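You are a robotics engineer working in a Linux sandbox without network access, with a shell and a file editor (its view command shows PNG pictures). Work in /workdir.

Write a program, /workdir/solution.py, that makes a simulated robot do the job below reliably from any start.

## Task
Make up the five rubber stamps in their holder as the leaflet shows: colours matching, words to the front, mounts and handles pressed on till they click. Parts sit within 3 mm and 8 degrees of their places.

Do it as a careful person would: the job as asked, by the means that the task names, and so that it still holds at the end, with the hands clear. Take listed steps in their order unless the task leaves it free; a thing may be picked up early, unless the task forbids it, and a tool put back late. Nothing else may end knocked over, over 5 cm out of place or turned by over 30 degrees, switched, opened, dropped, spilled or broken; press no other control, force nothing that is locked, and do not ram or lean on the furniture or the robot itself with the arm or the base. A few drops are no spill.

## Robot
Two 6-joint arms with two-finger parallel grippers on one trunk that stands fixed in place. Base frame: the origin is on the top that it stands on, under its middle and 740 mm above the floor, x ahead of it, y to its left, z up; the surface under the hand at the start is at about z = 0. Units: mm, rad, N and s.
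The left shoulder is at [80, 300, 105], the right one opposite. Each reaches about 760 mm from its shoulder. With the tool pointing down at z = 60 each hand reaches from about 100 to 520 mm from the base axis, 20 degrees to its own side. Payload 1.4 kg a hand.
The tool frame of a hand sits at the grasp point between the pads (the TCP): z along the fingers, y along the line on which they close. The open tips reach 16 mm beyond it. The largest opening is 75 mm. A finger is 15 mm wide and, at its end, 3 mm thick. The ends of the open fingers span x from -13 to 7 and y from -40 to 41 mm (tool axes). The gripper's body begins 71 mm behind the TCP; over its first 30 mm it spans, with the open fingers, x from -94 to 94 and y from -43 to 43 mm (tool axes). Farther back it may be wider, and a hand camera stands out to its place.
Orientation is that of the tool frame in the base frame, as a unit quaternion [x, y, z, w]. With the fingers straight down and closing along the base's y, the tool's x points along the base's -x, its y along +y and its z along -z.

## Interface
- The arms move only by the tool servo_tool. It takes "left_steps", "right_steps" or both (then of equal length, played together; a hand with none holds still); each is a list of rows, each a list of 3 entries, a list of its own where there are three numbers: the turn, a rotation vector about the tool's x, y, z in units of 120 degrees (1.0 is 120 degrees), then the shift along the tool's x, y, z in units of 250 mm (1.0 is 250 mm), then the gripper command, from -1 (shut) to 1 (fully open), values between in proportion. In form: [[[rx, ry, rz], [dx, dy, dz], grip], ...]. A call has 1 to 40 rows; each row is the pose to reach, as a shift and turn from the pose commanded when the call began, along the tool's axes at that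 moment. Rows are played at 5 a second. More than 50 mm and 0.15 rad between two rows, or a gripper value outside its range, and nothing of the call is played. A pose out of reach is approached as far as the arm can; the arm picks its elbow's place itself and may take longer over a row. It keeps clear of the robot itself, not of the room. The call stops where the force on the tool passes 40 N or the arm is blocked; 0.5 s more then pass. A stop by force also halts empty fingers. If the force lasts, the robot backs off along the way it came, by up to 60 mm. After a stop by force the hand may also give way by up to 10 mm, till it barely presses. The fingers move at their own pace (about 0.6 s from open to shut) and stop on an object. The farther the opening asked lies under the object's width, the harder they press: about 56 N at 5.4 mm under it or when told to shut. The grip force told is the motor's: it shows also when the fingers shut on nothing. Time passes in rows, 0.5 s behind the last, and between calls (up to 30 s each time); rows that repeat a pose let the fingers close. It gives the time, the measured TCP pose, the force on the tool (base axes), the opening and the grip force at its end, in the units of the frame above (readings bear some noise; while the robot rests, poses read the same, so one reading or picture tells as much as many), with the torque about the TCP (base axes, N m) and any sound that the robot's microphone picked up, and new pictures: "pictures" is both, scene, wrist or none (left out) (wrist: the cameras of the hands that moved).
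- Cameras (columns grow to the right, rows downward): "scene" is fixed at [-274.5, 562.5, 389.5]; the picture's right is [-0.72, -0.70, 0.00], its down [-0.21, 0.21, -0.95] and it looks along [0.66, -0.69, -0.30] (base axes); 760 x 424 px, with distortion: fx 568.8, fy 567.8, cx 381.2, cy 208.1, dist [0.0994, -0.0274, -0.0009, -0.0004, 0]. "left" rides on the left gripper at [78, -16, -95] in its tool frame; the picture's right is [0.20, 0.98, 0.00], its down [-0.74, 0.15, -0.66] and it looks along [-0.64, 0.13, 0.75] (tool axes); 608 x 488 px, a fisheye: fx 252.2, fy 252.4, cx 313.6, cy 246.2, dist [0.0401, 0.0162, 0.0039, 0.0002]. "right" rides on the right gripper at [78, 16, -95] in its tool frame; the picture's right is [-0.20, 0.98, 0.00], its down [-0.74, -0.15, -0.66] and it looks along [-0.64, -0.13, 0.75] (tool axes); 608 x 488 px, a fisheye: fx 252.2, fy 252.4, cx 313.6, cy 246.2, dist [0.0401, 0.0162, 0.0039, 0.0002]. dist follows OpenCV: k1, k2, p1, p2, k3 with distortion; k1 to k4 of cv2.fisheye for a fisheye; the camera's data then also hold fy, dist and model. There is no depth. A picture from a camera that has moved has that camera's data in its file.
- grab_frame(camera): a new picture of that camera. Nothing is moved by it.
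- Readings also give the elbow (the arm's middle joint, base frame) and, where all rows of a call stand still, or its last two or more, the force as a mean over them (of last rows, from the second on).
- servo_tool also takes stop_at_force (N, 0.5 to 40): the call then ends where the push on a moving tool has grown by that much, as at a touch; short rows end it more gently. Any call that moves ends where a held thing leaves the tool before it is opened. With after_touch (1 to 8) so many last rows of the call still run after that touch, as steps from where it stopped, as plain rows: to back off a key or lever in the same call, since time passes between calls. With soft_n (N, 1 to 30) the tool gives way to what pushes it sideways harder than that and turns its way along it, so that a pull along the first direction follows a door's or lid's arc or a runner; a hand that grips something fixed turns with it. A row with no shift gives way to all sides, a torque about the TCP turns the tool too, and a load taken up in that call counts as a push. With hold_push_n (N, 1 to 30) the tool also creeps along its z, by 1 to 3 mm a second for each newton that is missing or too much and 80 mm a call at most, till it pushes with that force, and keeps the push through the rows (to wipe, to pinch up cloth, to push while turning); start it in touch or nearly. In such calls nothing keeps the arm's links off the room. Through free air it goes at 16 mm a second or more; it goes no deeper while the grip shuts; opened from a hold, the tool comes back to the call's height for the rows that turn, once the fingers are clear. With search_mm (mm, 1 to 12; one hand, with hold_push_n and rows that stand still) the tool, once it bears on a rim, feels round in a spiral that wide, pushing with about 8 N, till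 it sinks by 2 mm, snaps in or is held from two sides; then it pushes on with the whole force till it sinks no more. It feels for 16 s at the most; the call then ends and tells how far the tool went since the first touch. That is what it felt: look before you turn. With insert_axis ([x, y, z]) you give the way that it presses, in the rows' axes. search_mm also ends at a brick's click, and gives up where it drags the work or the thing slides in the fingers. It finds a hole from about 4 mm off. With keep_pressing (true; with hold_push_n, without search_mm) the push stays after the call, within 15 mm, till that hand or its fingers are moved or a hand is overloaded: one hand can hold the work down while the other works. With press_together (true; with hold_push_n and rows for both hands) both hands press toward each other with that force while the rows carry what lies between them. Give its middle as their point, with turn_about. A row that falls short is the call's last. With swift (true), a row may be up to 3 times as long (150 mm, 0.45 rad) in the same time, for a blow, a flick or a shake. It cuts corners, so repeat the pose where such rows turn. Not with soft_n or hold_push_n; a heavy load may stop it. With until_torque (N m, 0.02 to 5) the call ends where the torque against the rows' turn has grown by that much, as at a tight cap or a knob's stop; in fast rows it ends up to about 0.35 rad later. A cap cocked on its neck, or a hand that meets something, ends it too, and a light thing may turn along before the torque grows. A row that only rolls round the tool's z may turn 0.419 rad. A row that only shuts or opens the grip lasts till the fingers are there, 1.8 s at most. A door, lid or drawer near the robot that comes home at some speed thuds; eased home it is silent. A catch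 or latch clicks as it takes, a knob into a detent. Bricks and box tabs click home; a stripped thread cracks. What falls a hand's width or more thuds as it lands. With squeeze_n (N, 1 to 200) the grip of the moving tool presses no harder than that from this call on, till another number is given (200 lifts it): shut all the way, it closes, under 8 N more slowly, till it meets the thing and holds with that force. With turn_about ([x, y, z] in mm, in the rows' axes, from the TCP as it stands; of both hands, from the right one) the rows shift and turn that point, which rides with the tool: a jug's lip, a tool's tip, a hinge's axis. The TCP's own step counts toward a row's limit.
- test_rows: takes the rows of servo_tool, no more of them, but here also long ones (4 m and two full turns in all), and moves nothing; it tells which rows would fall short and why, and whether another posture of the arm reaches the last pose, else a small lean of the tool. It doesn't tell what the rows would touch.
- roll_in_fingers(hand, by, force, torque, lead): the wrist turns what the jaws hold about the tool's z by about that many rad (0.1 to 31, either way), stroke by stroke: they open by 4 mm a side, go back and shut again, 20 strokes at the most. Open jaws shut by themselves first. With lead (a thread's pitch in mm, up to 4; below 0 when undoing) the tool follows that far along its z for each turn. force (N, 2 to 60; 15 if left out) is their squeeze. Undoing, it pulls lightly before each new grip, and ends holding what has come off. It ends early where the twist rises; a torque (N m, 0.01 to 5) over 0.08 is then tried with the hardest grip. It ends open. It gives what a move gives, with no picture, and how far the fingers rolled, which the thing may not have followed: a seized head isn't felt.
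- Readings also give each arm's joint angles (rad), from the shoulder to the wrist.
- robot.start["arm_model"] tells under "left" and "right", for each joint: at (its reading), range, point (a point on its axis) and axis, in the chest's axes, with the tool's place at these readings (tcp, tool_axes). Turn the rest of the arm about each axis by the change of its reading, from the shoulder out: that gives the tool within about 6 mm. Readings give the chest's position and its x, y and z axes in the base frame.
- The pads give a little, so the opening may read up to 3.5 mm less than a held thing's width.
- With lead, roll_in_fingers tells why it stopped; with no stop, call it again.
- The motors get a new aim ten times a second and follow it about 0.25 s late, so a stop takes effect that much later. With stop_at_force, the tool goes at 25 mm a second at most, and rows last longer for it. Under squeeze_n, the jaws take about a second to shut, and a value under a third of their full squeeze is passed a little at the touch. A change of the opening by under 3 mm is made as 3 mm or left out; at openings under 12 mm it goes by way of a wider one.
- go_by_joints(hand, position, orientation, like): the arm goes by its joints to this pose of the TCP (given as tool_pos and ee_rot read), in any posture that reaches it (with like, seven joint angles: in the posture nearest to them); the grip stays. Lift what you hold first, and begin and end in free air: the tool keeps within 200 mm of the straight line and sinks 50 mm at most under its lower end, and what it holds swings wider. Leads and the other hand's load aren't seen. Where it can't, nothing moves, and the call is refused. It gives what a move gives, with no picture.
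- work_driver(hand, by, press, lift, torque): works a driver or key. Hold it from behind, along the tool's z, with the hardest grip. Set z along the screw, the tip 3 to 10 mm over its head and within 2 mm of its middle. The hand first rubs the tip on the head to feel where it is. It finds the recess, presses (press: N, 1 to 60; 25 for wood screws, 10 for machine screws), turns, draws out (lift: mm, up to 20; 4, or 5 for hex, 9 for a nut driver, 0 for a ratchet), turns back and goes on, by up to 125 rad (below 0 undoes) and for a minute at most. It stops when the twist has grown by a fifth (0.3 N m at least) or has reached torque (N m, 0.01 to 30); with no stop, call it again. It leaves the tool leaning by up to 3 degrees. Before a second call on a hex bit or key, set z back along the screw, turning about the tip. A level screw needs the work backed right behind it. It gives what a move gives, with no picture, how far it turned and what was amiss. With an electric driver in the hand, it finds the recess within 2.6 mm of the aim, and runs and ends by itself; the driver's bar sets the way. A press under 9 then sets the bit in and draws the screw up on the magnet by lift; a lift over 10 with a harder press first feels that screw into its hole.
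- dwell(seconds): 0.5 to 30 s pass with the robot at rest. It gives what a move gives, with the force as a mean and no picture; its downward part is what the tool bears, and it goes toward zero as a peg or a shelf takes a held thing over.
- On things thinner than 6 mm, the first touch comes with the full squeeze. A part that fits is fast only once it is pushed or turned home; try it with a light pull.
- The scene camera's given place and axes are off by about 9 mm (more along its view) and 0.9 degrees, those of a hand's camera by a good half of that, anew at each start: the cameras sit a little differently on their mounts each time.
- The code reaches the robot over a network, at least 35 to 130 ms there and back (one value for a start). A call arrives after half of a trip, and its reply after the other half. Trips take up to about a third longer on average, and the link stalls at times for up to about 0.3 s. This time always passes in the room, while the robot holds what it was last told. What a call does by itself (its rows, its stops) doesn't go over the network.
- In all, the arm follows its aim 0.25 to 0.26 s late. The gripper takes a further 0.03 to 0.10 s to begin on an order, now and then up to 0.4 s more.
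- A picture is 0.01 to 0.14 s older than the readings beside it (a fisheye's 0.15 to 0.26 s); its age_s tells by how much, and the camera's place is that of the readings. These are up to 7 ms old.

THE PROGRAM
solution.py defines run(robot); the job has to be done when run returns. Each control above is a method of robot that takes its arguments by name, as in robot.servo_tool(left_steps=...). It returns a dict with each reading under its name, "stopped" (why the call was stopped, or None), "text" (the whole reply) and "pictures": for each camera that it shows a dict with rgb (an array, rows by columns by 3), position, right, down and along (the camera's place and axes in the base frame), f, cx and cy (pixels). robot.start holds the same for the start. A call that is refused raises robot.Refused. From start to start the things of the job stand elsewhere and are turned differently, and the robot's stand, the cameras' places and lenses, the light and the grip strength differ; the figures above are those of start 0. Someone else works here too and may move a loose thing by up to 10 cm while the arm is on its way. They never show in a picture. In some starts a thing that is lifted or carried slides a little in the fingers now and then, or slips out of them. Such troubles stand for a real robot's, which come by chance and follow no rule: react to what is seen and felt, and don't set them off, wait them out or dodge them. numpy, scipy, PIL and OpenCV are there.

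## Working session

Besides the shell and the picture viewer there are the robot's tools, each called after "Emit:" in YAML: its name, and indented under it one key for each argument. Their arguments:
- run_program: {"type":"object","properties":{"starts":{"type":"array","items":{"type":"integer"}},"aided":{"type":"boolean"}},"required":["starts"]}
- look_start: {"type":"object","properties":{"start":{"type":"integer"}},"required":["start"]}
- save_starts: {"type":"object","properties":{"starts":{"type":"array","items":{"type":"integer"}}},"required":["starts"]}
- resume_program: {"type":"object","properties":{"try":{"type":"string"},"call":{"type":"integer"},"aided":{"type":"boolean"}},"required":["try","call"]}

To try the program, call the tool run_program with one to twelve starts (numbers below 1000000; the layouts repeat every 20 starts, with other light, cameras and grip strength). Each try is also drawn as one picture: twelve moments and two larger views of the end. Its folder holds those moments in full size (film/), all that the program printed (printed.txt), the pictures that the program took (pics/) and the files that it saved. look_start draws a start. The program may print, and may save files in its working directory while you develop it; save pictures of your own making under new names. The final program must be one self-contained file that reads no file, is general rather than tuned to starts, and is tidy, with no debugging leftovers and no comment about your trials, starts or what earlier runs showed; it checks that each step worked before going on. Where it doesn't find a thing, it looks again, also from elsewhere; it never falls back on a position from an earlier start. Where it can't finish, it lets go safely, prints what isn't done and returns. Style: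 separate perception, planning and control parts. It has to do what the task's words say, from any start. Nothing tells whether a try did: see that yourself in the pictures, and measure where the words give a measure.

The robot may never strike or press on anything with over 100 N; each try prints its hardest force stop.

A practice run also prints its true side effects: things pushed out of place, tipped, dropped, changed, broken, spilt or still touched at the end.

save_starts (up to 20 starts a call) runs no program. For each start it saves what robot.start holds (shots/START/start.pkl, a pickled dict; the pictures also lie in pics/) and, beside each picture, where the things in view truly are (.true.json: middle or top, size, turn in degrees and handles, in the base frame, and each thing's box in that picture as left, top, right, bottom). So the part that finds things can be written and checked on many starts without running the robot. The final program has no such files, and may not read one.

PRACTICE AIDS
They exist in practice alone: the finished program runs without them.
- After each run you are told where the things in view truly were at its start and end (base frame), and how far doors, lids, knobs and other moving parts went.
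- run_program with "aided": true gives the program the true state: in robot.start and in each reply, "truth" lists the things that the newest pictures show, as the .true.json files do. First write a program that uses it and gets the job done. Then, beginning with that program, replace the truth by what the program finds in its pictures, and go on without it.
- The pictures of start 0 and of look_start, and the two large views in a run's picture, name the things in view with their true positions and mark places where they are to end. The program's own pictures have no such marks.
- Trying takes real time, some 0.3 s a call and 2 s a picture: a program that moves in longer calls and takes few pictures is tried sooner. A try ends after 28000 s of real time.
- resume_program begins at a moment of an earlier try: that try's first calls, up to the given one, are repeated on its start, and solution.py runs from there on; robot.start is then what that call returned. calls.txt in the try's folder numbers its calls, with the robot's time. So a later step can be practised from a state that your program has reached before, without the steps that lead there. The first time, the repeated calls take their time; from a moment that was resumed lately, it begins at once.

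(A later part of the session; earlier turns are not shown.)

```bash
cd /workdir; cat src/d_world.py src/e_vision.py
```

```text
# ======================================================================================
# Perception: the filter over arms, cameras and things
# ======================================================================================

ON_TABLE = spread((30, 30, 0.1), (0.1, 0.1, 15))
MODEL_ERROR = spread(0.15, 0.1)


class Frame(namedtuple('Frame', 'pose jacobian')):
    """A pose, and how it moves along its own axes with each number of the filter's state."""

    def then(self, step):
        return Frame(self.pose @ step, adjoint(inv(step)) @ self.jacobian)

    def seen_from(self, other):
        pose = inv(other.pose) @ self.pose
        return Frame(pose, self.jacobian - adjoint(inv(pose)) @ other.jacobian)


class Thing:
    """A thing in the room. Its parent is None for the table, the side of a hand, or another thing."""

    def __init__(self, kind, colour, shape):
        self.kind, self.colour, self.shape = kind, colour, shape
        self.name = f'{colour} {kind}' if colour else kind
        self.parent, self.anchor = None, None
        self.sure = self.tumbled = False

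    @property
    def known(self):
        return self.anchor is not None and (not isinstance(self.parent, Thing) or self.parent.known)


class World:
    """Extended Kalman filter over the errors of the arms and cameras and the poses of the things."""

    ARM_ERRORS = {
        'base': spread((25, 15, 8), 0.15),
        'joints': np.diag(np.array([0.6, 0.6, 0.7, 3.2, 2.0, 2.2]) * DEG) ** 2,
        'sag': np.diag(np.array([0, 0.04, 0.06, 0.3, 0.3, 0.3]) * DEG) ** 2,
        'play': np.diag(np.array([0.14, 0.08, 0.08, 0.12, 0.12, 0.12]) * DEG) ** 2,
        'tool': spread((0.5, 0.5, 1.5), 0.1),
        'camera': spread((3, 3, 6), 0.4),
    }
    TOOL_OFFSET = shift(z=-3.0)

    def __init__(self, things, start_joints):
        self.things = things
        keys = [(side, name) for side in SIDES for name in self.ARM_ERRORS] + things
        self.block = {key: slice(6 * i, 6 * i + 6) for i, key in enumerate(keys)}
        self.state = np.zeros(6 * len(keys))
        self.covariance = np.zeros((len(self.state),) * 2)
        self.joints = {}
        for side in SIDES:
            for name, covariance in self.ARM_ERRORS.items():
                self.loosen((side, name), covariance)
            # However the hand is truly turned, its fingertips are near to where they are read.
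            self.set_joints(side, start_joints[side])
            self.correct(lambda: self.frame(side), self.pose(side), np.eye(3, 6) / 2.0, np.zeros(3))

    def error(self, key):
        return self.state[self.block[key]]

    def loosen(self, key, covariance):
        self.covariance[self.block[key], self.block[key]] += covariance

    def set_joints(self, side, joints):
        """Take new readings. The farther an arm has moved, the less is known of its play."""
        travel = np.abs(joints - self.joints.get(side, joints)).max()
        kept, block = np.exp(-travel / 0.06), self.block[side, 'play']
        self.state[block] *= kept
        self.covariance[block] *= kept
        self.covariance[:, block] *= kept
        self.loosen((side, 'play'), self.ARM_ERRORS['play'] * (1 - kept ** 2))
        self.loosen((side, 'joints'), self.ARM_ERRORS['play'] * 0.05 * min(travel, 1))
        self.joints[side] = joints

    # ---- frames ----

    def varied(self, frame, key):
        frame = frame.then(from_twist(self.error(key)))
        frame.jacobian[:, self.block[key]] += np.eye(6)
        return frame

    def true_joints(self, side, joints):
        return (joints + self.error((side, 'joints')) + self.error((side, 'play'))
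                + self.error((side, 'sag')) * gravity_torques(side, joints))

    def base_error(self, side):
        return shift(*ARM_BASE[side]) @ from_twist(self.error((side, 'base'))) @ shift(*-ARM_BASE[side])

    def frame(self, of):
        """The frame of the table (None), of a hand (its side) or of a thing."""
        origin = Frame(np.eye(4), np.zeros((6, len(self.state))))
        if of is None:
            return origin
        if of not in SIDES:
            return self.varied(self.frame(of.parent).then(of.anchor), of)
        frame = self.varied(origin.then(shift(*ARM_BASE[of])), (of, 'base'))
        angles, torques = self.true_joints(of, self.joints[of]) - JOINT_ZEROS, gravity_torques(of, self.joints[of])
        for i, (link, axis) in enumerate(zip(LINKS, JOINT_AXES)):
            frame = frame.then(shift(*link) @ turn(axis, angles[i]))
            for name, gain in (('joints', 1), ('play', 1), ('sag', torques[i])):
                frame.jacobian[3:, self.block[of, name].start + i] += axis * gain
        return self.varied(frame.then(FLANGE_TO_TOOL @ self.TOOL_OFFSET), (of, 'tool'))

    def camera_frame(self, side):
        return self.varied(self.frame(side).then(camera_mount(side)), (side, 'camera'))

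    def pose(self, of):
        return self.frame(of).pose

    def local_pose(self, thing):
        """The pose of a thing in its parent's frame."""
        return thing.anchor @ from_twist(self.error(thing))

    def local_pose_in(self, thing, other):
        return inv(self.pose(other)) @ self.pose(thing)

    def middle(self, thing):
        return transform(self.pose(thing), centre_of(thing.shape))

    def with_riders(self, thing):
        """A thing and all that stands on it."""
        return [thing] + [rider for other in self.things if other.known and other.parent is thing for rider in self.with_riders(other)]

    def mount(self, side):
        return camera_mount(side) @ from_twist(self.error((side, 'camera')))

    def uncertainty(self, frame):
        return frame.jacobian @ self.covariance @ frame.jacobian.T

    def true_frames(self, side, joints):
        """Where the links and the tool truly are at these readings."""
        frames = [self.base_error(side) @ frame for frame in link_frames(side, self.true_joints(side, joints))]
        return frames[:-1] + [frames[-1] @ self.TOOL_OFFSET @ from_twist(self.error((side, 'tool')))]

    def joints_for(self, side, pose):
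        """The readings at which the tool truly has this pose."""
        tool = self.TOOL_OFFSET @ from_twist(self.error((side, 'tool')))
        true = inverse(side, inv(self.base_error(side)) @ pose @ inv(tool))
        return true - (self.true_joints(side, true) - true)

    def boxes(self, leave_out=()):
        poses = {thing: self.pose(thing) for thing in self.things if thing.known and thing not in leave_out}
        return [(pose @ box, half) for thing, pose in poses.items() for box, half in thing.shape.boxes]

    # ---- changes ----

    def save(self):
        return self.state.copy(), self.covariance.copy(), dict(self.joints), [dict(vars(thing)) for thing in self.things]

    def restore(self, saved):
        self.state, self.covariance, self.joints = (value.copy() for value in saved[:3])
        for thing, fields in zip(self.things, saved[3]):
            vars(thing).update(fields)

    def put(self, thing, parent, pose, covariance):
        """Start afresh on a thing; pose and covariance are in the parent's axes."""
        block = self.block[thing]
        thing.parent, thing.anchor = parent, pose
        self.state[block] = self.covariance[block] = self.covariance[:, block] = 0
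        self.loosen(thing, in_own_axes(pose, covariance))

    def forget(self, thing):
        """Drop what is known of a thing's place; what stands on it keeps its place on it."""
        thing.parent, thing.anchor, thing.sure = None, None, False

    def hand_over(self, thing, parent):
        """Leave a thing where it is, but let it ride with another parent from now on."""
        relative, block = self.frame(thing).seen_from(self.frame(parent)), self.block[thing]
        thing.parent, thing.anchor = parent, relative.pose
        self.state[block] = 0
        self.covariance[block] = relative.jacobian @ self.covariance
        self.covariance[:, block] = self.covariance @ relative.jacobian.T

    def unsettle(self, thing, covariance):
        """Allow that a thing has moved by so much along its parent's axes."""
        self.loosen(thing, in_own_axes(self.local_pose(thing), covariance))

    def correct(self, predict, pose, rows, values, limit=np.inf):
        """Take in that `rows` times the twist from `pose` to the frame `predict()` equals `values`.

        Nothing changes if that is more surprising than `limit`; returns whether it was taken in.
        """
        before = self.state.copy()
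        noise = np.eye(len(rows)) + rows @ MODEL_ERROR @ rows.T
        for _ in range(3):
            frame = predict()
            jacobian = rows @ frame.jacobian
            innovation = values - rows @ to_twist(inv(pose) @ frame.pose) + jacobian @ (self.state - before)
            weight = inv(jacobian @ self.covariance @ jacobian.T + noise)
            gain = self.covariance @ jacobian.T @ weight
            self.state = before + gain @ innovation
        self.surprise = innovation @ weight @ innovation
        if self.surprise > limit:
            self.state = before
            return False
        self.covariance -= gain @ (jacobian @ self.covariance)
        self.covariance = (self.covariance + self.covariance.T) / 2
        return True


# ======================================================================================
# Perception: fitting a shape to a picture
# ======================================================================================

COLOUR_AXES = np.array([(1, -1, 0), (0, -1, 1), (1 / 3, 1 / 3, 1 / 3)], np.float32).T
COLOUR_LOW, COLOUR_STEP = np.array([-1.1, -1.4, -1.6]), np.array([0.016, 0.02, 0.15])
COLOUR_CELLS = np.array([145, 120, 18])
WORK_CENTRE = np.array([320.0, -150, 0])

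Fit = namedtuple('Fit', 'pose rows values matched seen detail')


class Picture:
    """A fisheye picture from a wrist camera."""

    def __init__(self, data):
        self.focal, self.centre = np.array([data['f'], data['fy']]), np.array([data['cx'], data['cy']])
        self.distortion = np.r_[np.array(data['dist'])[::-1], 1]
        axes = np.array([data['right'], data['down'], data['along']]).T
        self.read_pose = make_pose(Rotation.from_matrix(axes).as_matrix(), data['position'])
        self.rgb = cv2.GaussianBlur(data['rgb'].astype(np.float32), (0, 0), 0.6)
        rows, columns = np.indices(self.rgb.shape[:2])
        self.rays = self.ray(np.dstack([columns, rows]))
        self.lens = (np.hypot(columns - self.centre[0], rows - self.centre[1]) < 293) & (rows > 2) & (rows < 370)
        self.usable = self.lens.astype(np.float32)
        self.fits = {}

    def project(self, points):
        x, y, z = np.moveaxis(points, -1, 0)
        radius = np.sqrt(x * x + y * y) + 1e-9
        angle = np.arctan2(radius, z)
        scale = angle * np.polyval(self.distortion, angle * angle) / radius
        return np.stack([x * scale * self.focal[0] + self.centre[0], y * scale * self.focal[1] + self.centre[1]], -1)

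    def ray(self, pixels):
        plane = (pixels - self.centre) / self.focal
        angles = np.linspace(0, 1.6, 400)
        angle = np.interp(norm(plane, axis=-1), angles * np.polyval(self.distortion, angles ** 2), angles)
        return np.concatenate([unit(plane) * np.sin(angle)[..., None], np.cos(angle)[..., None]], -1)

    def mask_fingers(self, mount, opening):
        """Mark what the fingers cover as not usable."""
        covered = np.zeros(self.lens.shape, np.uint8)
        root = [(7.25, 0, -46), (-53.5, 20, -46)]
        pieces = (np.r_[FINGER_OUTLINE[:5], [(-22, 7.5, -12)]],
                  np.r_[FINGER_OUTLINE[[0, 4, 5]], root, [(7.25, 0, -12)]],
                  np.r_[FINGER_OUTLINE[[0, 5]], root, [(7.25, 27, -60), (7.25, 22, -75), (-70, 0, -75), (7.25, 0, -75)]])
        for sign in (-1, 1):
            for piece in pieces:
                corners = transform(inv(mount), (piece + Y * opening / 2) * (1, sign, 1))
                share = np.linspace(0, 1, 6)[:, None, None, None]
                pixels = self.project(corners[:, None] * share + corners * (1 - share)).reshape(-1, 2)
                cv2.fillConvexPoly(covered, cv2.convexHull(np.round(pixels).astype(np.int32)), 1)
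        covered = cv2.dilate(covered, np.ones((5, 5), np.uint8))
        self.usable = (self.lens & (covered == 0)).astype(np.float32)

    def relate_to_table(self, camera, boxes):
        """Express every pixel's colour against that of the bare table round it, whatever the light."""
        size = self.rgb.shape[1::-1]
        colour = np.log(self.rgb + 6) @ COLOUR_AXES
        coarse = cv2.resize(colour, None, fx=1 / 8, fy=1 / 8, interpolation=cv2.INTER_AREA)
        eye, rays = camera[:3, 3], self.rays[4::8, 4::8] @ camera[:3, :3].T
        spots = eye + rays * (eye[2] / np.maximum(-rays[..., 2:], 1e-3))
        bare = cv2.erode(self.usable, np.ones((9, 9)))[4::8, 4::8] > 0
        bare &= (norm(spots - WORK_CENTRE, axis=-1) < 800) & ~boxes.hide(eye, spots.reshape(-1, 3)).reshape(bare.shape)
        likely = bare * np.exp(-(norm(spots - WORK_CENTRE, axis=-1) / 500) ** 4) / (1 + np.exp((coarse[..., 1] + 0.1) / 0.04))
        table = np.array([np.quantile(channel.ravel(), 0.5, weights=likely.ravel() + 1e-9, method='inverted_cdf')
                          for channel in np.moveaxis(coarse, -1, 0)])
        for tolerance, width in (((0.06, 0.12, 0.8), 5.0), ((0.04, 0.07, 0.35), 2.5)):
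            weight = (bare * np.exp(-0.5 * (((coarse - table) / tolerance) ** 2).sum(-1)))[..., None]
            total = cv2.GaussianBlur(np.dstack([(coarse - table) * weight, weight]), (0, 0), width)
            table = table + total[..., :3] / (total[..., 3:] + 0.02)
        self.colour = (colour - cv2.resize(table, size, interpolation=cv2.INTER_LINEAR)).astype(np.float32)
        self.unclaimed = self.usable.copy()

    def claim(self, shape, pose):
        """Keep the pixels that a known thing accounts for out of the search for others."""
        pixels = self.project(transform(pose, shape.patches.point))
        inside = np.zeros(self.lens.shape, np.uint8)
        for part in np.array_split(pixels[np.argsort(shape.patches.point[:, 0])], 1 + int(np.ptp(shape.patches.point[:, 0]) / 90)):
            cv2.fillConvexPoly(inside, cv2.convexHull(np.round(part).astype(np.int32)), 1)
        rows, columns = np.nonzero(cv2.dilate(inside, np.ones((9, 9), np.uint8)))
        own = evidence(self.colour[rows, columns][:, None], np.unique(shape.patches.material)).max(1) > -0.6
        self.unclaimed[rows[own], columns[own]] = 0

    @lru_cache(maxsize=4)
    def softened(self, width):
        return np.log(cv2.GaussianBlur(self.rgb, (0, 0), width) + 10)


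def sample(image, pixels, interpolation=cv2.INTER_LINEAR):
    """Values of an image at pixels of any array shape; zero outside."""
    count = pixels.size // 2
    sheet = np.zeros((count // 256 + 1, 256, 2), np.float32)
    sheet.reshape(-1, 2)[:count] = pixels.reshape(-1, 2)
    values = cv2.remap(image, sheet, None, interpolation).reshape((-1,) + image.shape[2:])
    return values[:count].reshape(pixels.shape[:-1] + image.shape[2:])


@lru_cache(maxsize=1)
def evidence_table():
    grid = COLOUR_LOW + COLOUR_STEP * np.moveaxis(np.indices(COLOUR_CELLS, np.float32), 0, -1)
    likeness = []
    for start, end, width, (darkest, brightest) in PALETTE.values():
        offset, line = grid[..., :2] - start, np.subtract(end, start)
        share = np.clip(offset @ line / (line @ line), 0, 1)
        misfit = (norm(offset - share[..., None] * line, axis=-1) / width) ** 2
        misfit += ((grid[..., 2] - np.clip(grid[..., 2], darkest, brightest)) / 0.2) ** 2
        likeness.append((1 + misfit / 4) ** -3)
    likeness = np.stack(likeness, -1)
    return (2 * likeness / np.maximum(likeness.max(-1, keepdims=True), 0.1) - 1).astype(np.float32)


def evidence(colours, materials):
    """From 1, where no material suits a colour better than this one, down to -1."""
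    cells = np.clip((colours - COLOUR_LOW) / COLOUR_STEP + 0.5, 0, COLOUR_CELLS - 1).astype(int)
    return evidence_table()[cells[..., 0], cells[..., 1], cells[..., 2], materials]


def colour_score(picture, patches, poses, mask):
    """For each pose in the camera's frame, how well the picture has the patches' colours: -1 to 1."""
    points = transform(poses, patches.point)
    area = np.maximum(-(points * (patches.area @ np.swapaxes(poses[:, :3, :3], 1, 2))).sum(-1), 0)
    pixels = picture.project(points)
    agreement = evidence(sample(picture.colour, pixels), patches.material) * sample(mask, pixels)
    return (area * agreement).sum(1) / (area.sum(1) + 1e-9)


def visible_edges(picture, shape, pose, blockers):
    """The edges in sight, with their pixels, half spans, outward normals and plain widths."""
    edges = shape.outline(inv(pose)[:3, 3])
    points = transform(pose, edges.point)
    pixels = picture.project(points)
    span = picture.project(transform(pose, edges.point + edges.along)) - pixels
    normal = unit(span[:, ::-1] * (1, -1))
    inward = picture.project(transform(pose, edges.point + edges.inward)) - pixels
    plain = (inward * normal).sum(1)
    normal *= -np.sign(plain)[:, None]
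    around = pixels[:, None] + np.stack([span, -span, 2 * normal, -2 * normal], 1)
    keep = (np.abs(plain) > 1.0) & (norm(span, axis=1) > 0.4) & (sample(picture.usable, around) > 0.9).all(1)
    keep &= ~blockers.hide(np.zeros(3), points) & ~blockers.hide(np.zeros(3), transform(pose, edges.point + edges.inward))
    return select(edges, keep), pixels[keep], span[keep], normal[keep], np.abs(plain[keep])


def find_steps(picture, pixels, span, normal, plain, reach):
    """How far out along its normal each edge's colour ends, and with what contrast."""
    along = pixels[:, None] + span[:, None] * np.linspace(-0.8, 0.8, 5)[:, None]
    offsets = np.arange(-reach - 2, reach + 2.1, 0.5)
    profile = sample(picture.rgb, along[:, :, None] + normal[:, None, None] * offsets[:, None], cv2.INTER_CUBIC).mean(1)
    depth = np.minimum(plain[:, None], reach + 1.5) * (1.0, 0.8)
    inner = sample(picture.rgb, along[:, :, None] - normal[:, None, None] * depth[:, None, :, None])
    inner = np.median(inner.reshape(len(pixels), -1, 3), axis=1)
    change = norm(profile - inner[:, None], axis=2) / (norm(profile, axis=2).mean(1, keepdims=True) + 15)
    slope = change[:, 2:] - change[:, :-2]
    first = np.clip(1 - change[:, :-6] / (change[:, 6:] + 1e-6), 0, 1)
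    rank = np.sqrt(np.maximum(slope[:, 2:-2], 0)) * first * np.exp(-0.5 * (offsets[3:-3] / reach) ** 2)
    rank *= (slope[:, 2:-2] >= slope[:, 1:-3]) & (slope[:, 2:-2] >= slope[:, 3:-1])
    index, best = np.arange(len(pixels)), rank.argmax(1) + 2
    left, peak, right = (slope[index, best + k] for k in (-1, 0, 1))
    fraction = np.clip(0.5 * (left - right) / np.minimum(left - 2 * peak + right, -1e-6), -0.5, 0.5)
    return offsets[best + 1] + 0.5 * fraction, np.where(rank.max(1) > 0, peak, 0)


def fit_edges(picture, shape, pose, prior, blockers, reaches=(5, 3, 2, 2)):
    """Refine the pose of a shape in the camera's frame; `prior` is a pose with its covariance."""
    nudges = from_twist(np.eye(6) * 1e-4)
    stiffness = inv(prior[1] + spread(0.01, 0.01))
    for reach in reaches:
        edges, pixels, span, normal, plain = visible_edges(picture, shape, pose, blockers)
        if len(pixels) < 6:
            return None
        offset, contrast = find_steps(picture, pixels, span, normal, plain, reach)
        jacobian = ((picture.project(transform(pose @ nudges, edges.point)) - pixels) * normal).sum(-1).T / 1e-4
        precision = (contrast > 0.012) / (0.4 ** 2 + (0.02 / (contrast + 1e-6)) ** 2)
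        pull, step = to_twist(inv(pose) @ prior[0]), np.zeros(6)
        for scale in (reach / 2, reach / 3, reach / 4, reach / 4):
            weight = precision / (1 + ((offset - jacobian @ step) / scale) ** 2) ** 2
            information = jacobian.T @ (jacobian * weight[:, None])
            step = np.linalg.solve(information + stiffness, jacobian.T @ (weight * offset) + stiffness @ pull)
        pose = pose @ from_twist(step)
    residual = offset - jacobian @ step
    basis, rows = np.linalg.qr(jacobian * np.sqrt(weight)[:, None])
    matched = int(((np.abs(residual) < 0.9) & (contrast > 0.02)).sum())
    return Fit(pose, rows, basis.T @ (np.sqrt(weight) * residual), matched, len(pixels),
               (edges, pixels, normal, offset, residual, contrast))


def search_pose(picture, shape, pose, covariance, blockers, mask, samples=250):
    """The likeliest pose within a spread, by colours and edges, through ever narrower sampling."""
    random = np.random.default_rng(0)
    centre, stiffness = pose, inv(covariance + spread(0.01, 0.01))
    for width in (3.0, 2.0, 2.0, 1.2):
        twists = random.multivariate_normal(np.zeros(6), covariance, samples, method='eigh')
        twists[0] = 0
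        poses = pose @ from_twist(twists)
        away = to_twist(inv(centre) @ poses)
        score = -0.002 * ((away @ stiffness) * away).sum(1)
        patches = shape.surface(inv(pose)[:3, 3])
        patches = select(patches, ~blockers.hide(np.zeros(3), transform(pose, patches.point)))
        if len(patches.point):
            score += colour_score(picture, select(patches, slice(None, None, 1 + len(patches.point) // 150)), poses, mask)
        edges, _, _, normal, _ = visible_edges(picture, shape, pose, blockers)
        if len(normal):
            pixels = picture.project(transform(poses, edges.point))
            outer, inner = (sample(picture.softened(width), pixels + normal * width * sign) for sign in (1.2, -1.2))
            contrast = norm(outer - inner, axis=-1)
            score += (contrast / (contrast + 0.15) * sample(picture.usable, pixels)).mean(1)
        best = twists[np.argsort(-score)[:max(12, samples // 25)]]
        pose = pose @ from_twist(best[:4].mean(0))
        covariance = np.cov(best.T) + 0.08 * covariance
    return pose


def word_side(picture, thing, pose):
    """Above zero if the lettering on a die's or mount's top lies at its front, below if at its back."""
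    x, y = np.array(FOOTPRINT[thing.colour]) / 2
    grid = np.dstack(np.meshgrid(np.arange(3 - x, x - 3, 0.5), np.linspace(6.5, y - 3, 5), DIE_HEIGHT if thing.kind == 'die' else MOUNT_HEIGHT))
    busy = []
    for sign in (-1, 1):
        pixels = picture.project(transform(pose, grid * (1, sign, 1)))
        shade, clear = sample(picture.colour, pixels)[..., 2], sample(picture.usable, pixels) > 0.9
        clear = clear[:, 4:] & clear[:, :-4] & (np.abs(grid[:, 2:-2, 0]) > 5)
        busy.append(np.quantile(np.abs(shade[:, 4:] - shade[:, :-4])[clear], 0.6) + 0.01 if clear.mean() > 0.2 else None)
    return 0.0 if None in busy else float(np.log(busy[0] / busy[1]))


def leaflet_score(picture, poses, per_bar):
    """How clearly the bars of the print stand out from the paper above and below them."""
    share = np.linspace(0, 1, per_bar + 2)[1:-1] if per_bar < 5 else np.linspace(0, 1, per_bar)
    points = np.array([[(x0 + (x1 - x0) * s, y0 + (y1 - y0) * s + side * (half + 9), 0) for side in (0, -1, 1)]
                       for x0, y0, x1, y1, half in LEAFLET_BARS for s in share])
    pixels = picture.project(transform(poses @ LEAFLET_SHEET, points.reshape(-1, 3)))
    shade = sample(picture.softened(2.0).mean(-1), pixels).reshape(len(poses), -1, 3)
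    clear = sample(picture.usable, pixels).reshape(len(poses), -1, 3).min(-1)
    ridge = np.minimum(shade[..., 1], shade[..., 2]) - shade[..., 0] - 0.5 * np.abs(shade[..., 1] - shade[..., 2])
    return (np.clip(ridge / 0.25, -0.5, 1) * clear).mean(1)
```

```bash
cd /workdir; cat src/f_perception.py; cat src/h_control.py
```

```text
# ======================================================================================
# Perception: finding and following the things
# ======================================================================================

Sighting = namedtuple('Sighting', 'picture pose score')
NO_BOXES = Boxes([])
MATCH_SHARE = 0.6


def make_things():
    things = [Thing('holder', None, holder_shape()), Thing('rack', None, rack_shape()), Thing('leaflet', None, leaflet_shape())]
    for kind, make_shape in (('die', die_shape), ('mount', mount_shape), ('handle', HandleShape)):
        things += [Thing(kind, colour, make_shape(colour)) for colour in COLOURS]
    return things


class Perception:
    """Brings the world up to date with the pictures."""

    def __init__(self, world):
        self.world = world
        self.holder, self.rack, self.leaflet = world.things[:3]
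        self.parts = world.things[3:]
        self.finger_fits = dict.fromkeys(SIDES, 0)

    def take(self, side, data, opening):
        """Make a picture ready; the first ones of a camera also show how it sits on its hand."""
        picture = Picture(data)
        picture.side, picture.joints = side, inverse(side, picture.read_pose @ inv(camera_mount(side)))
        self.world.set_joints(side, picture.joints)
        if self.finger_fits[side] < 10 and opening > 70:
            self.finger_fits[side] += self.fit_fingers(picture, finger_shape(opening))
        picture.mask_fingers(self.world.mount(side), opening)
        picture.relate_to_table(self.camera(picture), Boxes(self.world.boxes()))
        return picture

    def camera(self, picture):
        self.world.set_joints(picture.side, picture.joints)
        return self.world.camera_frame(picture.side).pose

    def predictor(self, picture, of):
        self.world.set_joints(picture.side, picture.joints)
        return lambda: self.world.frame(of).seen_from(self.world.camera_frame(picture.side))

    def blockers(self, picture, thing):
        to_camera = inv(self.camera(picture))
        return Boxes([(to_camera @ pose, half) for pose, half in self.world.boxes([thing])])

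    def fit_fingers(self, picture, shape):
        predict = self.predictor(picture, picture.side)
        frame = predict()
        pose, covariance = frame.pose, self.world.uncertainty(frame)
        if not self.finger_fits[picture.side]:
            pose = search_pose(picture, shape, pose, 1.5 * covariance, NO_BOXES, picture.usable, 2000)
        fit = fit_edges(picture, shape, pose, (frame.pose, covariance), NO_BOXES)
        return bool(fit and fit.matched > 0.75 * fit.seen and self.world.correct(predict, fit.pose, fit.rows, fit.values, 30))

    # ---- things whose place is known ----

    def follow(self, picture, thing):
        """Refine a known thing. Above zero if it is there, below if it is not, zero if that can't be told."""
        predict = self.predictor(picture, thing)
        frame, blockers = predict(), self.blockers(picture, thing)
        covariance = self.world.uncertainty(frame)
        if len(visible_edges(picture, thing.shape, frame.pose, blockers)[1]) < max(12, len(thing.shape.edges) // 12):
            return 0.0
        blur = np.sqrt(np.trace(covariance[:3, :3]) + 400 * np.trace(covariance[3:, 3:])) * picture.focal[0] / norm(frame.pose[:3, 3])
        starts = [frame.pose]
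        if blur > 2.5:
            starts.append(search_pose(picture, thing.shape, frame.pose, 1.5 * covariance, blockers, picture.usable,
                                      int(np.clip(60 * blur, 200, 1200))))
        fits = [fit_edges(picture, thing.shape, start, (frame.pose, covariance), blockers, (3, 2, 2)) for start in starts]
        fit = max(filter(None, fits), key=lambda fit: fit.matched - MATCH_SHARE * fit.seen, default=None)
        picture.fits[thing] = fit
        if not fit:
            return 0.0
        support = fit.matched - MATCH_SHARE * fit.seen
        if support > 0 and self.world.correct(predict, fit.pose, fit.rows, fit.values, 30):
            return support
        return min(support, -1.0)

    def follow_all(self, picture, first=()):
        """Follow everything near the camera; the big things come first, as they fix the arm best."""
        eye = self.camera(picture)[:3, 3]
        near = [thing for thing in self.world.things if thing.known and thing not in first
                and norm(self.world.pose(thing)[:3, 3] - eye) < (350 if thing in self.parts else 650)]
        return {thing: self.follow(picture, thing) for thing in [*first, *near]}

    def follow_loosely(self, picture, thing, freedom):
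        """Follow a thing that may have moved by so much along its parent's axes."""
        before = self.world.save()
        self.world.unsettle(thing, freedom)
        if self.follow(picture, thing) > 0:
            return True
        self.world.restore(before)
        return False

    def centre_in_hand(self, part, hold):
        """The fingers bring what they shut on to their middle and square to their pads."""
        middle = KNOB_MIDDLE if part.kind == 'handle' else part.shape.boxes[0][0][:3, 3]
        now = self.world.local_pose(part) @ shift(*middle)
        across = inv(hold)[1, :3] if part.kind == 'handle' else np.eye(3)[np.abs(now[1, :3]).argmax()]
        across = now[:3, :3] @ across * np.sign(now[1, :3] @ across)
        square = make_pose(from_twist(np.r_[0, 0, 0, np.cross(across, Y)])[:3, :3] @ now[:3, :3], now[:3, 3] * (1, 0, 1))
        rows = np.diag([0, 1 / 0.7, 0, 1 / DEG, 0, 1 / DEG]) @ np.kron(np.eye(2), square[:3, :3])
        self.world.correct(lambda: self.world.frame(part).then(shift(*middle)).seen_from(self.world.frame(part.parent)),
                           square, rows, np.zeros(6))

    def is_right_way_round(self, picture, thing):
        return thing.kind != 'die' or word_side(picture, thing, inv(self.camera(picture)) @ self.world.pose(thing)) > -0.2

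    def is_seated(self, picture, part, seat):
        """Whether a part is seen in its seat, level and with its word to the front."""
        seen = self.follow_all(picture, [self.holder, part])
        offset = inv(seat) @ self.world.local_pose(part)
        if seen[part] <= 0 or norm(offset[:3, 3]) > 2.5 or offset[2, 2] < np.cos(4 * DEG) or not self.is_right_way_round(picture, part):
            return False
        level = seat @ turn(Z, heading(offset))
        rows = np.diag([1 / 0.6, 1 / 0.6, 1 / 0.3, 2 / DEG, 2 / DEG, 0])
        return self.world.correct(lambda: self.world.frame(part).seen_from(self.world.frame(part.parent)), level, rows, np.zeros(6))

    def confirm(self, thing, picture):
        """Make sure of a loose thing in a close picture, searching round its last place if need be."""
        seen = self.follow_all(picture, [self.holder] if thing is self.holder else [self.holder, thing])
        if not (thing.sure and seen[thing] > 0 and self.is_right_way_round(picture, thing)):
            if thing.parent is self.rack and seen[thing] <= 0:
                self.find(self.rack, [picture], self.world.middle(self.rack), 140)
                seen[thing] = self.follow(picture, thing)
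            thing.sure = ((thing.parent is self.rack and seen[thing] > 0)
                          or self.find(thing, [picture], self.world.middle(thing), 160, thing.tumbled))
        return thing.sure

    def colours_agree(self, picture, thing, pose=None):
        """How well the picture has a thing's colours where it should be, from -1 to 1."""
        pose = inv(self.camera(picture)) @ (self.world.pose(thing) if pose is None else pose)
        patches = thing.shape.surface(inv(pose)[:3, 3])
        mask = ~self.blockers(picture, thing).hide(np.zeros(3), transform(pose, patches.point))
        if not mask.any():
            return 0.0
        return float(colour_score(picture, select(patches, mask), pose[None], picture.unclaimed)[0] * mask.mean())

    def keep_best(self, attempts, pictures, thing):
        """Of several ways to bring the world in line with a picture, keep the one that all pictures bear out best."""
        before, outcomes = self.world.save(), []
        for attempt in attempts:
            attempt()
            support = sum(self.follow(picture, thing) for picture in pictures)
            support += sum(10 * self.colours_agree(picture, thing) for picture in pictures)
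            outcomes.append((support, self.world.save()))
            self.world.restore(before)
        support, after = max(outcomes, key=lambda outcome: outcome[0], default=(0, before))
        thing.outcomes = [round(o[0]) for o in outcomes]
        if support > 3:
            self.world.restore(after)
        return support > 3

    # ---- things that have to be found ----

    def claim_known(self, picture, except_for=()):
        to_camera = inv(self.camera(picture))
        picture.unclaimed = picture.usable.copy()
        for thing in self.world.things:
            if thing.known and thing is not self.leaflet and thing not in except_for:
                picture.claim(thing.shape, to_camera @ self.world.pose(thing))

    def likely_spots(self, picture, thing, around, radius):
        """Spots on the table where the picture has a blot of the thing's colours and size."""
        camera, small = self.camera(picture), thing in self.parts
        step, window = (4, 5) if small else (12, 3)
        offsets = np.arange(-radius - 40, radius + 40, step)
        spots = np.dstack(np.meshgrid(around[0] + offsets, around[1] + offsets, 12.0))
        pixels = picture.project(transform(inv(camera), spots))
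        colours, unclaimed = sample(picture.colour, pixels), sample(picture.unclaimed, pixels)
        own = [m for m in np.unique(thing.shape.patches.material) if (thing.shape.patches.material == m).mean() > 0.1]
        if thing.kind in ('die', 'handle'):
            own = [MATERIALS.index(thing.colour)]
        blot = np.maximum(evidence(colours[..., None, :], own).max(-1), 0) * unclaimed
        strength = cv2.blur(blot, (window, window))
        if small:
            strength -= cv2.blur(blot, (25, 25))
        bare = cv2.blur(np.maximum(evidence(colours, 0), 0) * unclaimed, (21, 21))
        keep = (strength > 0.25) & (bare > 0.1) & (norm(spots[..., :2] - around[:2], axis=-1) < radius)
        keep &= norm(spots - camera[:3, 3], axis=-1) < 700
        if small:
            keep &= strength >= cv2.dilate(strength, np.ones((7, 7))) - 0.25
            keep[1::2] = keep[:, 1::2] = False
        spots, strength = spots[keep], strength[keep]
        if self.leaflet.known:
            stand = Boxes([(self.world.pose(self.leaflet) @ box, half) for box, half in self.leaflet.shape.boxes])
            strength = strength * ~stand.hide(camera[:3, 3], spots)
        order = np.argsort(-strength)[:120 if small else 400]
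        return spots[order[strength[order] > 0]] * (1, 1, 0)

    def sight(self, picture, thing, around, radius, resting):
        """The best matches for a thing that lies in one of the resting poses within a radius of a spot."""
        spots = self.likely_spots(picture, thing, around, radius)
        if not len(spots):
            return []
        headings = turn(Z, np.arange(0, 360, 20 if thing in self.parts else 6) * DEG)
        poses = (make_pose(position=spots)[:, None, None] @ headings[:, None] @ np.array(resting)).reshape(-1, 4, 4)
        patches = select(thing.shape.patches, slice(None, None, 1 + len(thing.shape.patches.point) // 80))
        to_camera = inv(self.camera(picture))
        scores = np.concatenate([colour_score(picture, patches, to_camera @ some, picture.unclaimed)
                                 for some in np.array_split(poses, 1 + len(poses) // 2000)])
        sightings, centres = [], transform(poses, centre_of(thing.shape)[None])[:, 0]
        floor = max(0.05, scores.max() - 0.3)
        while len(sightings) < 3 + len(resting) and scores.max() > floor:
            best = scores.argmax()
            sightings.append(self.examine(picture, thing, poses[best]))
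            twins = poses[best] @ turn(Z, [0, np.pi * (thing.kind in ('die', 'rack'))])
            alike = (poses[:, None, :3, :3] * twins[:, :3, :3]).sum((2, 3)).max(1) > 1 + 2 * np.cos(50 * DEG)
            scores[alike & (norm(centres - centres[best], axis=1) < (25 if thing in self.parts else 50))] = -1
        return sightings

    def examine(self, picture, thing, pose):
        """Fit a thing near a guessed pose, leaving the world as it is."""
        camera, blockers = self.camera(picture), self.blockers(picture, thing)
        guess = Frame(pose, np.zeros((6, len(self.world.state)))).seen_from(self.world.camera_frame(picture.side))
        freedom = spread((6, 6, 0.3), (0.2, 0.2, 10 if thing in self.parts else 3))
        covariance = self.world.uncertainty(guess) + in_own_axes(pose, freedom)
        found = search_pose(picture, thing.shape, guess.pose, covariance, blockers, picture.unclaimed, 200 if thing in self.parts else 700)
        fit = fit_edges(picture, thing.shape, found, (guess.pose, 4 * covariance), blockers, (3, 3, 2, 2))
        if fit:
            found = fit.pose
        if thing.kind == 'die' and word_side(picture, thing, found) < 0:
            found = found @ turn(Z, np.pi)
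        edges = fit.matched / (fit.seen + 8) if fit else 0
        return Sighting(picture, camera @ found, self.colours_agree(picture, thing, camera @ found) + edges)

    def adopt(self, thing, sighting, resting):
        """Enter a sighted thing into the world, lying on the table."""
        picture, seen = sighting.picture, inv(self.camera(sighting.picture)) @ sighting.pose
        self.world.put(thing, None, settled(thing, sighting.pose, resting), ON_TABLE)
        self.world.unsettle(thing, spread((0, 0, 0.4), (0.5, 0.5, 0)) * (thing.kind == 'handle'))
        predict = self.predictor(picture, thing)
        frame = predict()
        fit = fit_edges(picture, thing.shape, seen, (frame.pose, self.world.uncertainty(frame)), self.blockers(picture, thing), (3, 2, 2))
        if not (fit and fit.matched > MATCH_SHARE * fit.seen and self.world.correct(predict, fit.pose, fit.rows, fit.values, 30)):
            self.world.put(thing, None, thing.anchor, ON_TABLE / 25)

    def find(self, thing, pictures, around=WORK_CENTRE, radius=650, any_way_up=False):
        """Search the pictures for a thing that lies on the table. Returns whether it was found."""
        resting = resting_poses(thing.kind, thing.colour)[:None if any_way_up else 1]
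        for picture in pictures:
            self.claim_known(picture, self.world.with_riders(thing))
        sightings = [sighting for picture in pictures for sighting in self.sight(picture, thing, around, radius, resting)
                     if sighting.score > 0.5 and not self.is_taken(thing, sighting.pose)]
        sightings = sorted(sightings, key=lambda sighting: -sighting.score)[:4 if thing in self.parts else 7]
        return self.keep_best([partial(self.adopt, thing, sighting, resting) for sighting in sightings], pictures, thing)

    def is_taken(self, thing, pose):
        """Whether something else is known to be there."""
        return Boxes(self.world.boxes(self.world.with_riders(thing))).distance(transform(pose, centre_of(thing.shape)[None]))[0] < 4

    def find_leaflet(self, pictures):
        """Search the table for the leaflet's print, which faces the robot."""
        bearing, distance, across = np.meshgrid(np.arange(-60, 81, 4) * DEG, np.arange(200, 800, 11.0), np.arange(-600, 501, 30.0))
        poses = (turn(Z, bearing) @ shift(distance, across) @ turn(Z, -np.pi / 2)).reshape(-1, 4, 4)
        poses = poses[norm(poses[:, :3, 3] - WORK_CENTRE, axis=1) < 480]
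        views = [(picture, inv(self.camera(picture))) for picture in pictures]
        scores = np.concatenate([sum(leaflet_score(picture, to_camera @ some, 2) for picture, to_camera in views)
                                 for some in np.array_split(poses, 20)])
        poses, random = poses[np.argsort(-scores)[:30]], np.random.default_rng(0)
        for size in (1.0, 0.5, 0.2):
            poses = (poses[:, None] @ from_twist(random.normal(size=(30, 6)) * (15, 5, 0, 0, 0, 2 * DEG) * size)).reshape(-1, 4, 4)
            scores = sum(leaflet_score(picture, to_camera @ poses, 7) for picture, to_camera in views)
            poses = poses[np.argsort(-scores)[:15]]
        self.leaflet_score = scores.max()
        if scores.max() > 0.6:
            self.world.put(self.leaflet, None, poses[0], spread((5, 4, 0.3), (0.7, 0.1, 1)))

    def find_handles_in_rack(self, pictures):
        """Tell which handle stands in which hole of the rack."""
        holes = shift(RACK_PITCH * np.arange(-2, 3), 0, RACK_SIZE[2] - HANDLE_PEG)
        slides = shift(np.arange(-16, 17, 4.0))[:, None]
        poses = (self.world.pose(self.rack) @ slides @ holes).reshape(-1, 4, 4)
        free = [thing for thing in self.parts if thing.kind == 'handle' and not thing.known]
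        scores = np.array([[colour_score(picture, thing.shape.patches, inv(self.camera(picture)) @ poses, picture.usable)
                            for picture in pictures] for thing in free]).reshape(len(free), len(pictures), len(slides), len(holes))
        scores = np.sort(scores, axis=1)[:, -2:].mean(1)
        slide = scores.max(2, initial=0).sum(0).argmax()
        self.world.put(self.rack, None, self.world.pose(self.rack) @ slides[slide, 0], ON_TABLE / 100)
        for thing, own in zip(free, scores[:, slide]):
            thing.rack_scores = own
            if own.max() > 0.35 and own.max() >= scores[:, slide, own.argmax()].max():
                self.world.put(thing, self.rack, holes[own.argmax()], spread((0.6, 0.6, 0.2), (0.7, 0.7, 0.1)))
                thing.sure = True

    def survey(self, pictures):
        """Find whatever is not yet known in pictures from all over the table."""
        by_side = {side: [picture for picture in pictures if picture.side == side] for side in SIDES}
        if not self.holder.known and self.find(self.holder, by_side['right']):
            self.keep_best([partial(self.follow, picture, self.holder) for picture in by_side['left']], by_side['left'], self.holder)
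            self.holder.sure = True
        if not self.holder.known:
            return
        if not self.leaflet.known:
            self.find_leaflet(by_side['right'])
        for picture in pictures:
            picture.relate_to_table(self.camera(picture), Boxes(self.world.boxes()))
        if self.rack.known or self.find(self.rack, by_side['right']):
            self.find_handles_in_rack(by_side['right'])
        for picture in pictures:
            self.follow_all(picture)
        for kind in ('mount', 'die', 'handle'):
            for part in self.parts:
                if part.kind == kind and not part.known:
                    self.find(part, pictures, any_way_up=part.tumbled)


def settled(thing, pose, resting):
    """The resting pose on the table that is nearest to a pose."""
    rest = max(resting, key=lambda rest: rest[2, 2] * pose[2, 2] + (thing.kind != 'handle') * rest[2, :2] @ pose[2, :2])
    middle = centre_of(thing.shape)
    if thing.kind == 'handle':
        angle = np.arctan2(pose[1, 2], pose[0, 2])
    else:
        angle = heading(pose @ inv(rest))
    level = turn(Z, angle) @ rest
    return moved(level, (transform(pose, middle) - transform(level, middle)) * (1, 1, 0))


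# ======================================================================================
# Control: one arm
# ======================================================================================

ROW_TURN, ROW_SHIFT = 120 * DEG, 250.0
TOUCH_FORCE = 8.0


class Setback(Exception):
    """A step did not work out; it may be tried again in another way."""


def read_pose(reply, side):
    return make_pose(Rotation.from_quat(reply[f'{side}_ee_rot']).as_matrix(), reply[f'{side}_tool_pos'])


class Arm:
    """Moves one arm to true poses, as far as the world knows the arm's errors."""

    def __init__(self, robot, side, world):
        self.robot, self.side, self.world = robot, side, world
        self.opening, self.least_width, self.clicks = MAX_OPENING, None, 0
        self.read(robot.start)

    def read(self, reply):
        self.reading = read_pose(reply, self.side)
        self.joints = inverse(self.side, self.reading)
        self.width = reply[f'{self.side}_gripper_width']
        self.force = np.array(reply[f'{self.side}_ft_force'])
        self.clicks += bool(re.search(r'heard:.*(snap|click)', reply['text']))
        self.world.set_joints(self.side, self.joints)
        if self.least_width is not None and self.width < self.least_width:
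            raise Setback('it slipped out of the fingers')

    def pose(self):
        return self.world.pose(self.side)

    def play(self, poses, **options):
        """Run through poses, given as they are to read. Returns whether the call was stopped."""
        grip = 2 * self.opening / MAX_OPENING - 1
        rows = [[(twist[3:] / ROW_TURN).tolist(), (twist[:3] / ROW_SHIFT).tolist(), float(grip)]
                for twist in to_twist(inv(self.reading) @ np.array(poses))]
        try:
            reply = self.robot.servo_tool(**{f'{self.side}_steps': rows}, **options)
        except self.robot.Refused as refusal:
            raise Setback(f'a move was refused: {refusal}') from None
        self.read(reply)
        return bool(reply['stopped'])

    def swing(self, joints):
        """Go to these readings with all joints turning evenly."""
        while True:
            steps = np.linspace(self.joints, joints, 60)
            poses = forward(self.side, steps)
            change = to_twist(inv(poses[:-1]) @ poses[1:])
            count = int(59 * max(norm(change[:, :3], axis=1).max() / 36, norm(change[:, 3:], axis=1).max() / 0.12)) + 2
            if self.play(forward(self.side, np.linspace(self.joints, joints, count + 1)[1:26])):
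                raise Setback('the arm met something on its way')
            if count <= 25:
                return

    def glide(self, pose, step=15.0, touch=None):
        """Go straight to a true pose; with `touch`, stop at that force. Returns whether it was stopped."""
        joints = self.world.joints_for(self.side, pose)
        if joint_room(joints) < 0.005:
            raise Setback('a pose is out of reach')
        way = to_twist(inv(self.reading) @ forward(self.side, joints))
        count = min(int(max(norm(way[:3]) / step, norm(way[3:]) / 0.1)) + 1, 38)
        shares = np.r_[np.linspace(0, 1, count + 1)[1:], 1]
        return self.play(self.reading @ from_twist(way * shares[:, None]), **({'stop_at_force': touch} if touch else {}))

    def settle(self, pose, tolerance, tries=4):
        """Repeat a move until the friction of the joints leaves no more than a small error."""
        for _ in range(tries):
            error = pose[:3, 3] - self.pose()[:3, 3]
            if norm(error * (1, 1, 0.5)) < tolerance and norm(to_twist(inv(pose) @ self.pose())[3:]) < DEG:
                return
            if self.glide(pose, touch=2 * TOUCH_FORCE):
                return

    def set_opening(self, opening):
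        self.opening = min(opening, MAX_OPENING)
        self.play([self.reading] * 2)

    def press(self, force):
        """Push straight down with a force."""
        self.play([self.reading] * 8, hold_push_n=force, insert_axis=(-self.pose()[2, :3]).tolist())

    def read_again(self):
        self.read(self.robot.dwell(seconds=0.5))

    def snapshot(self):
        """A picture from the wrist, once the arm has come to rest."""
        self.read_again()
        return self.robot.grab_frame(camera=self.side)['pictures'][self.side]
```

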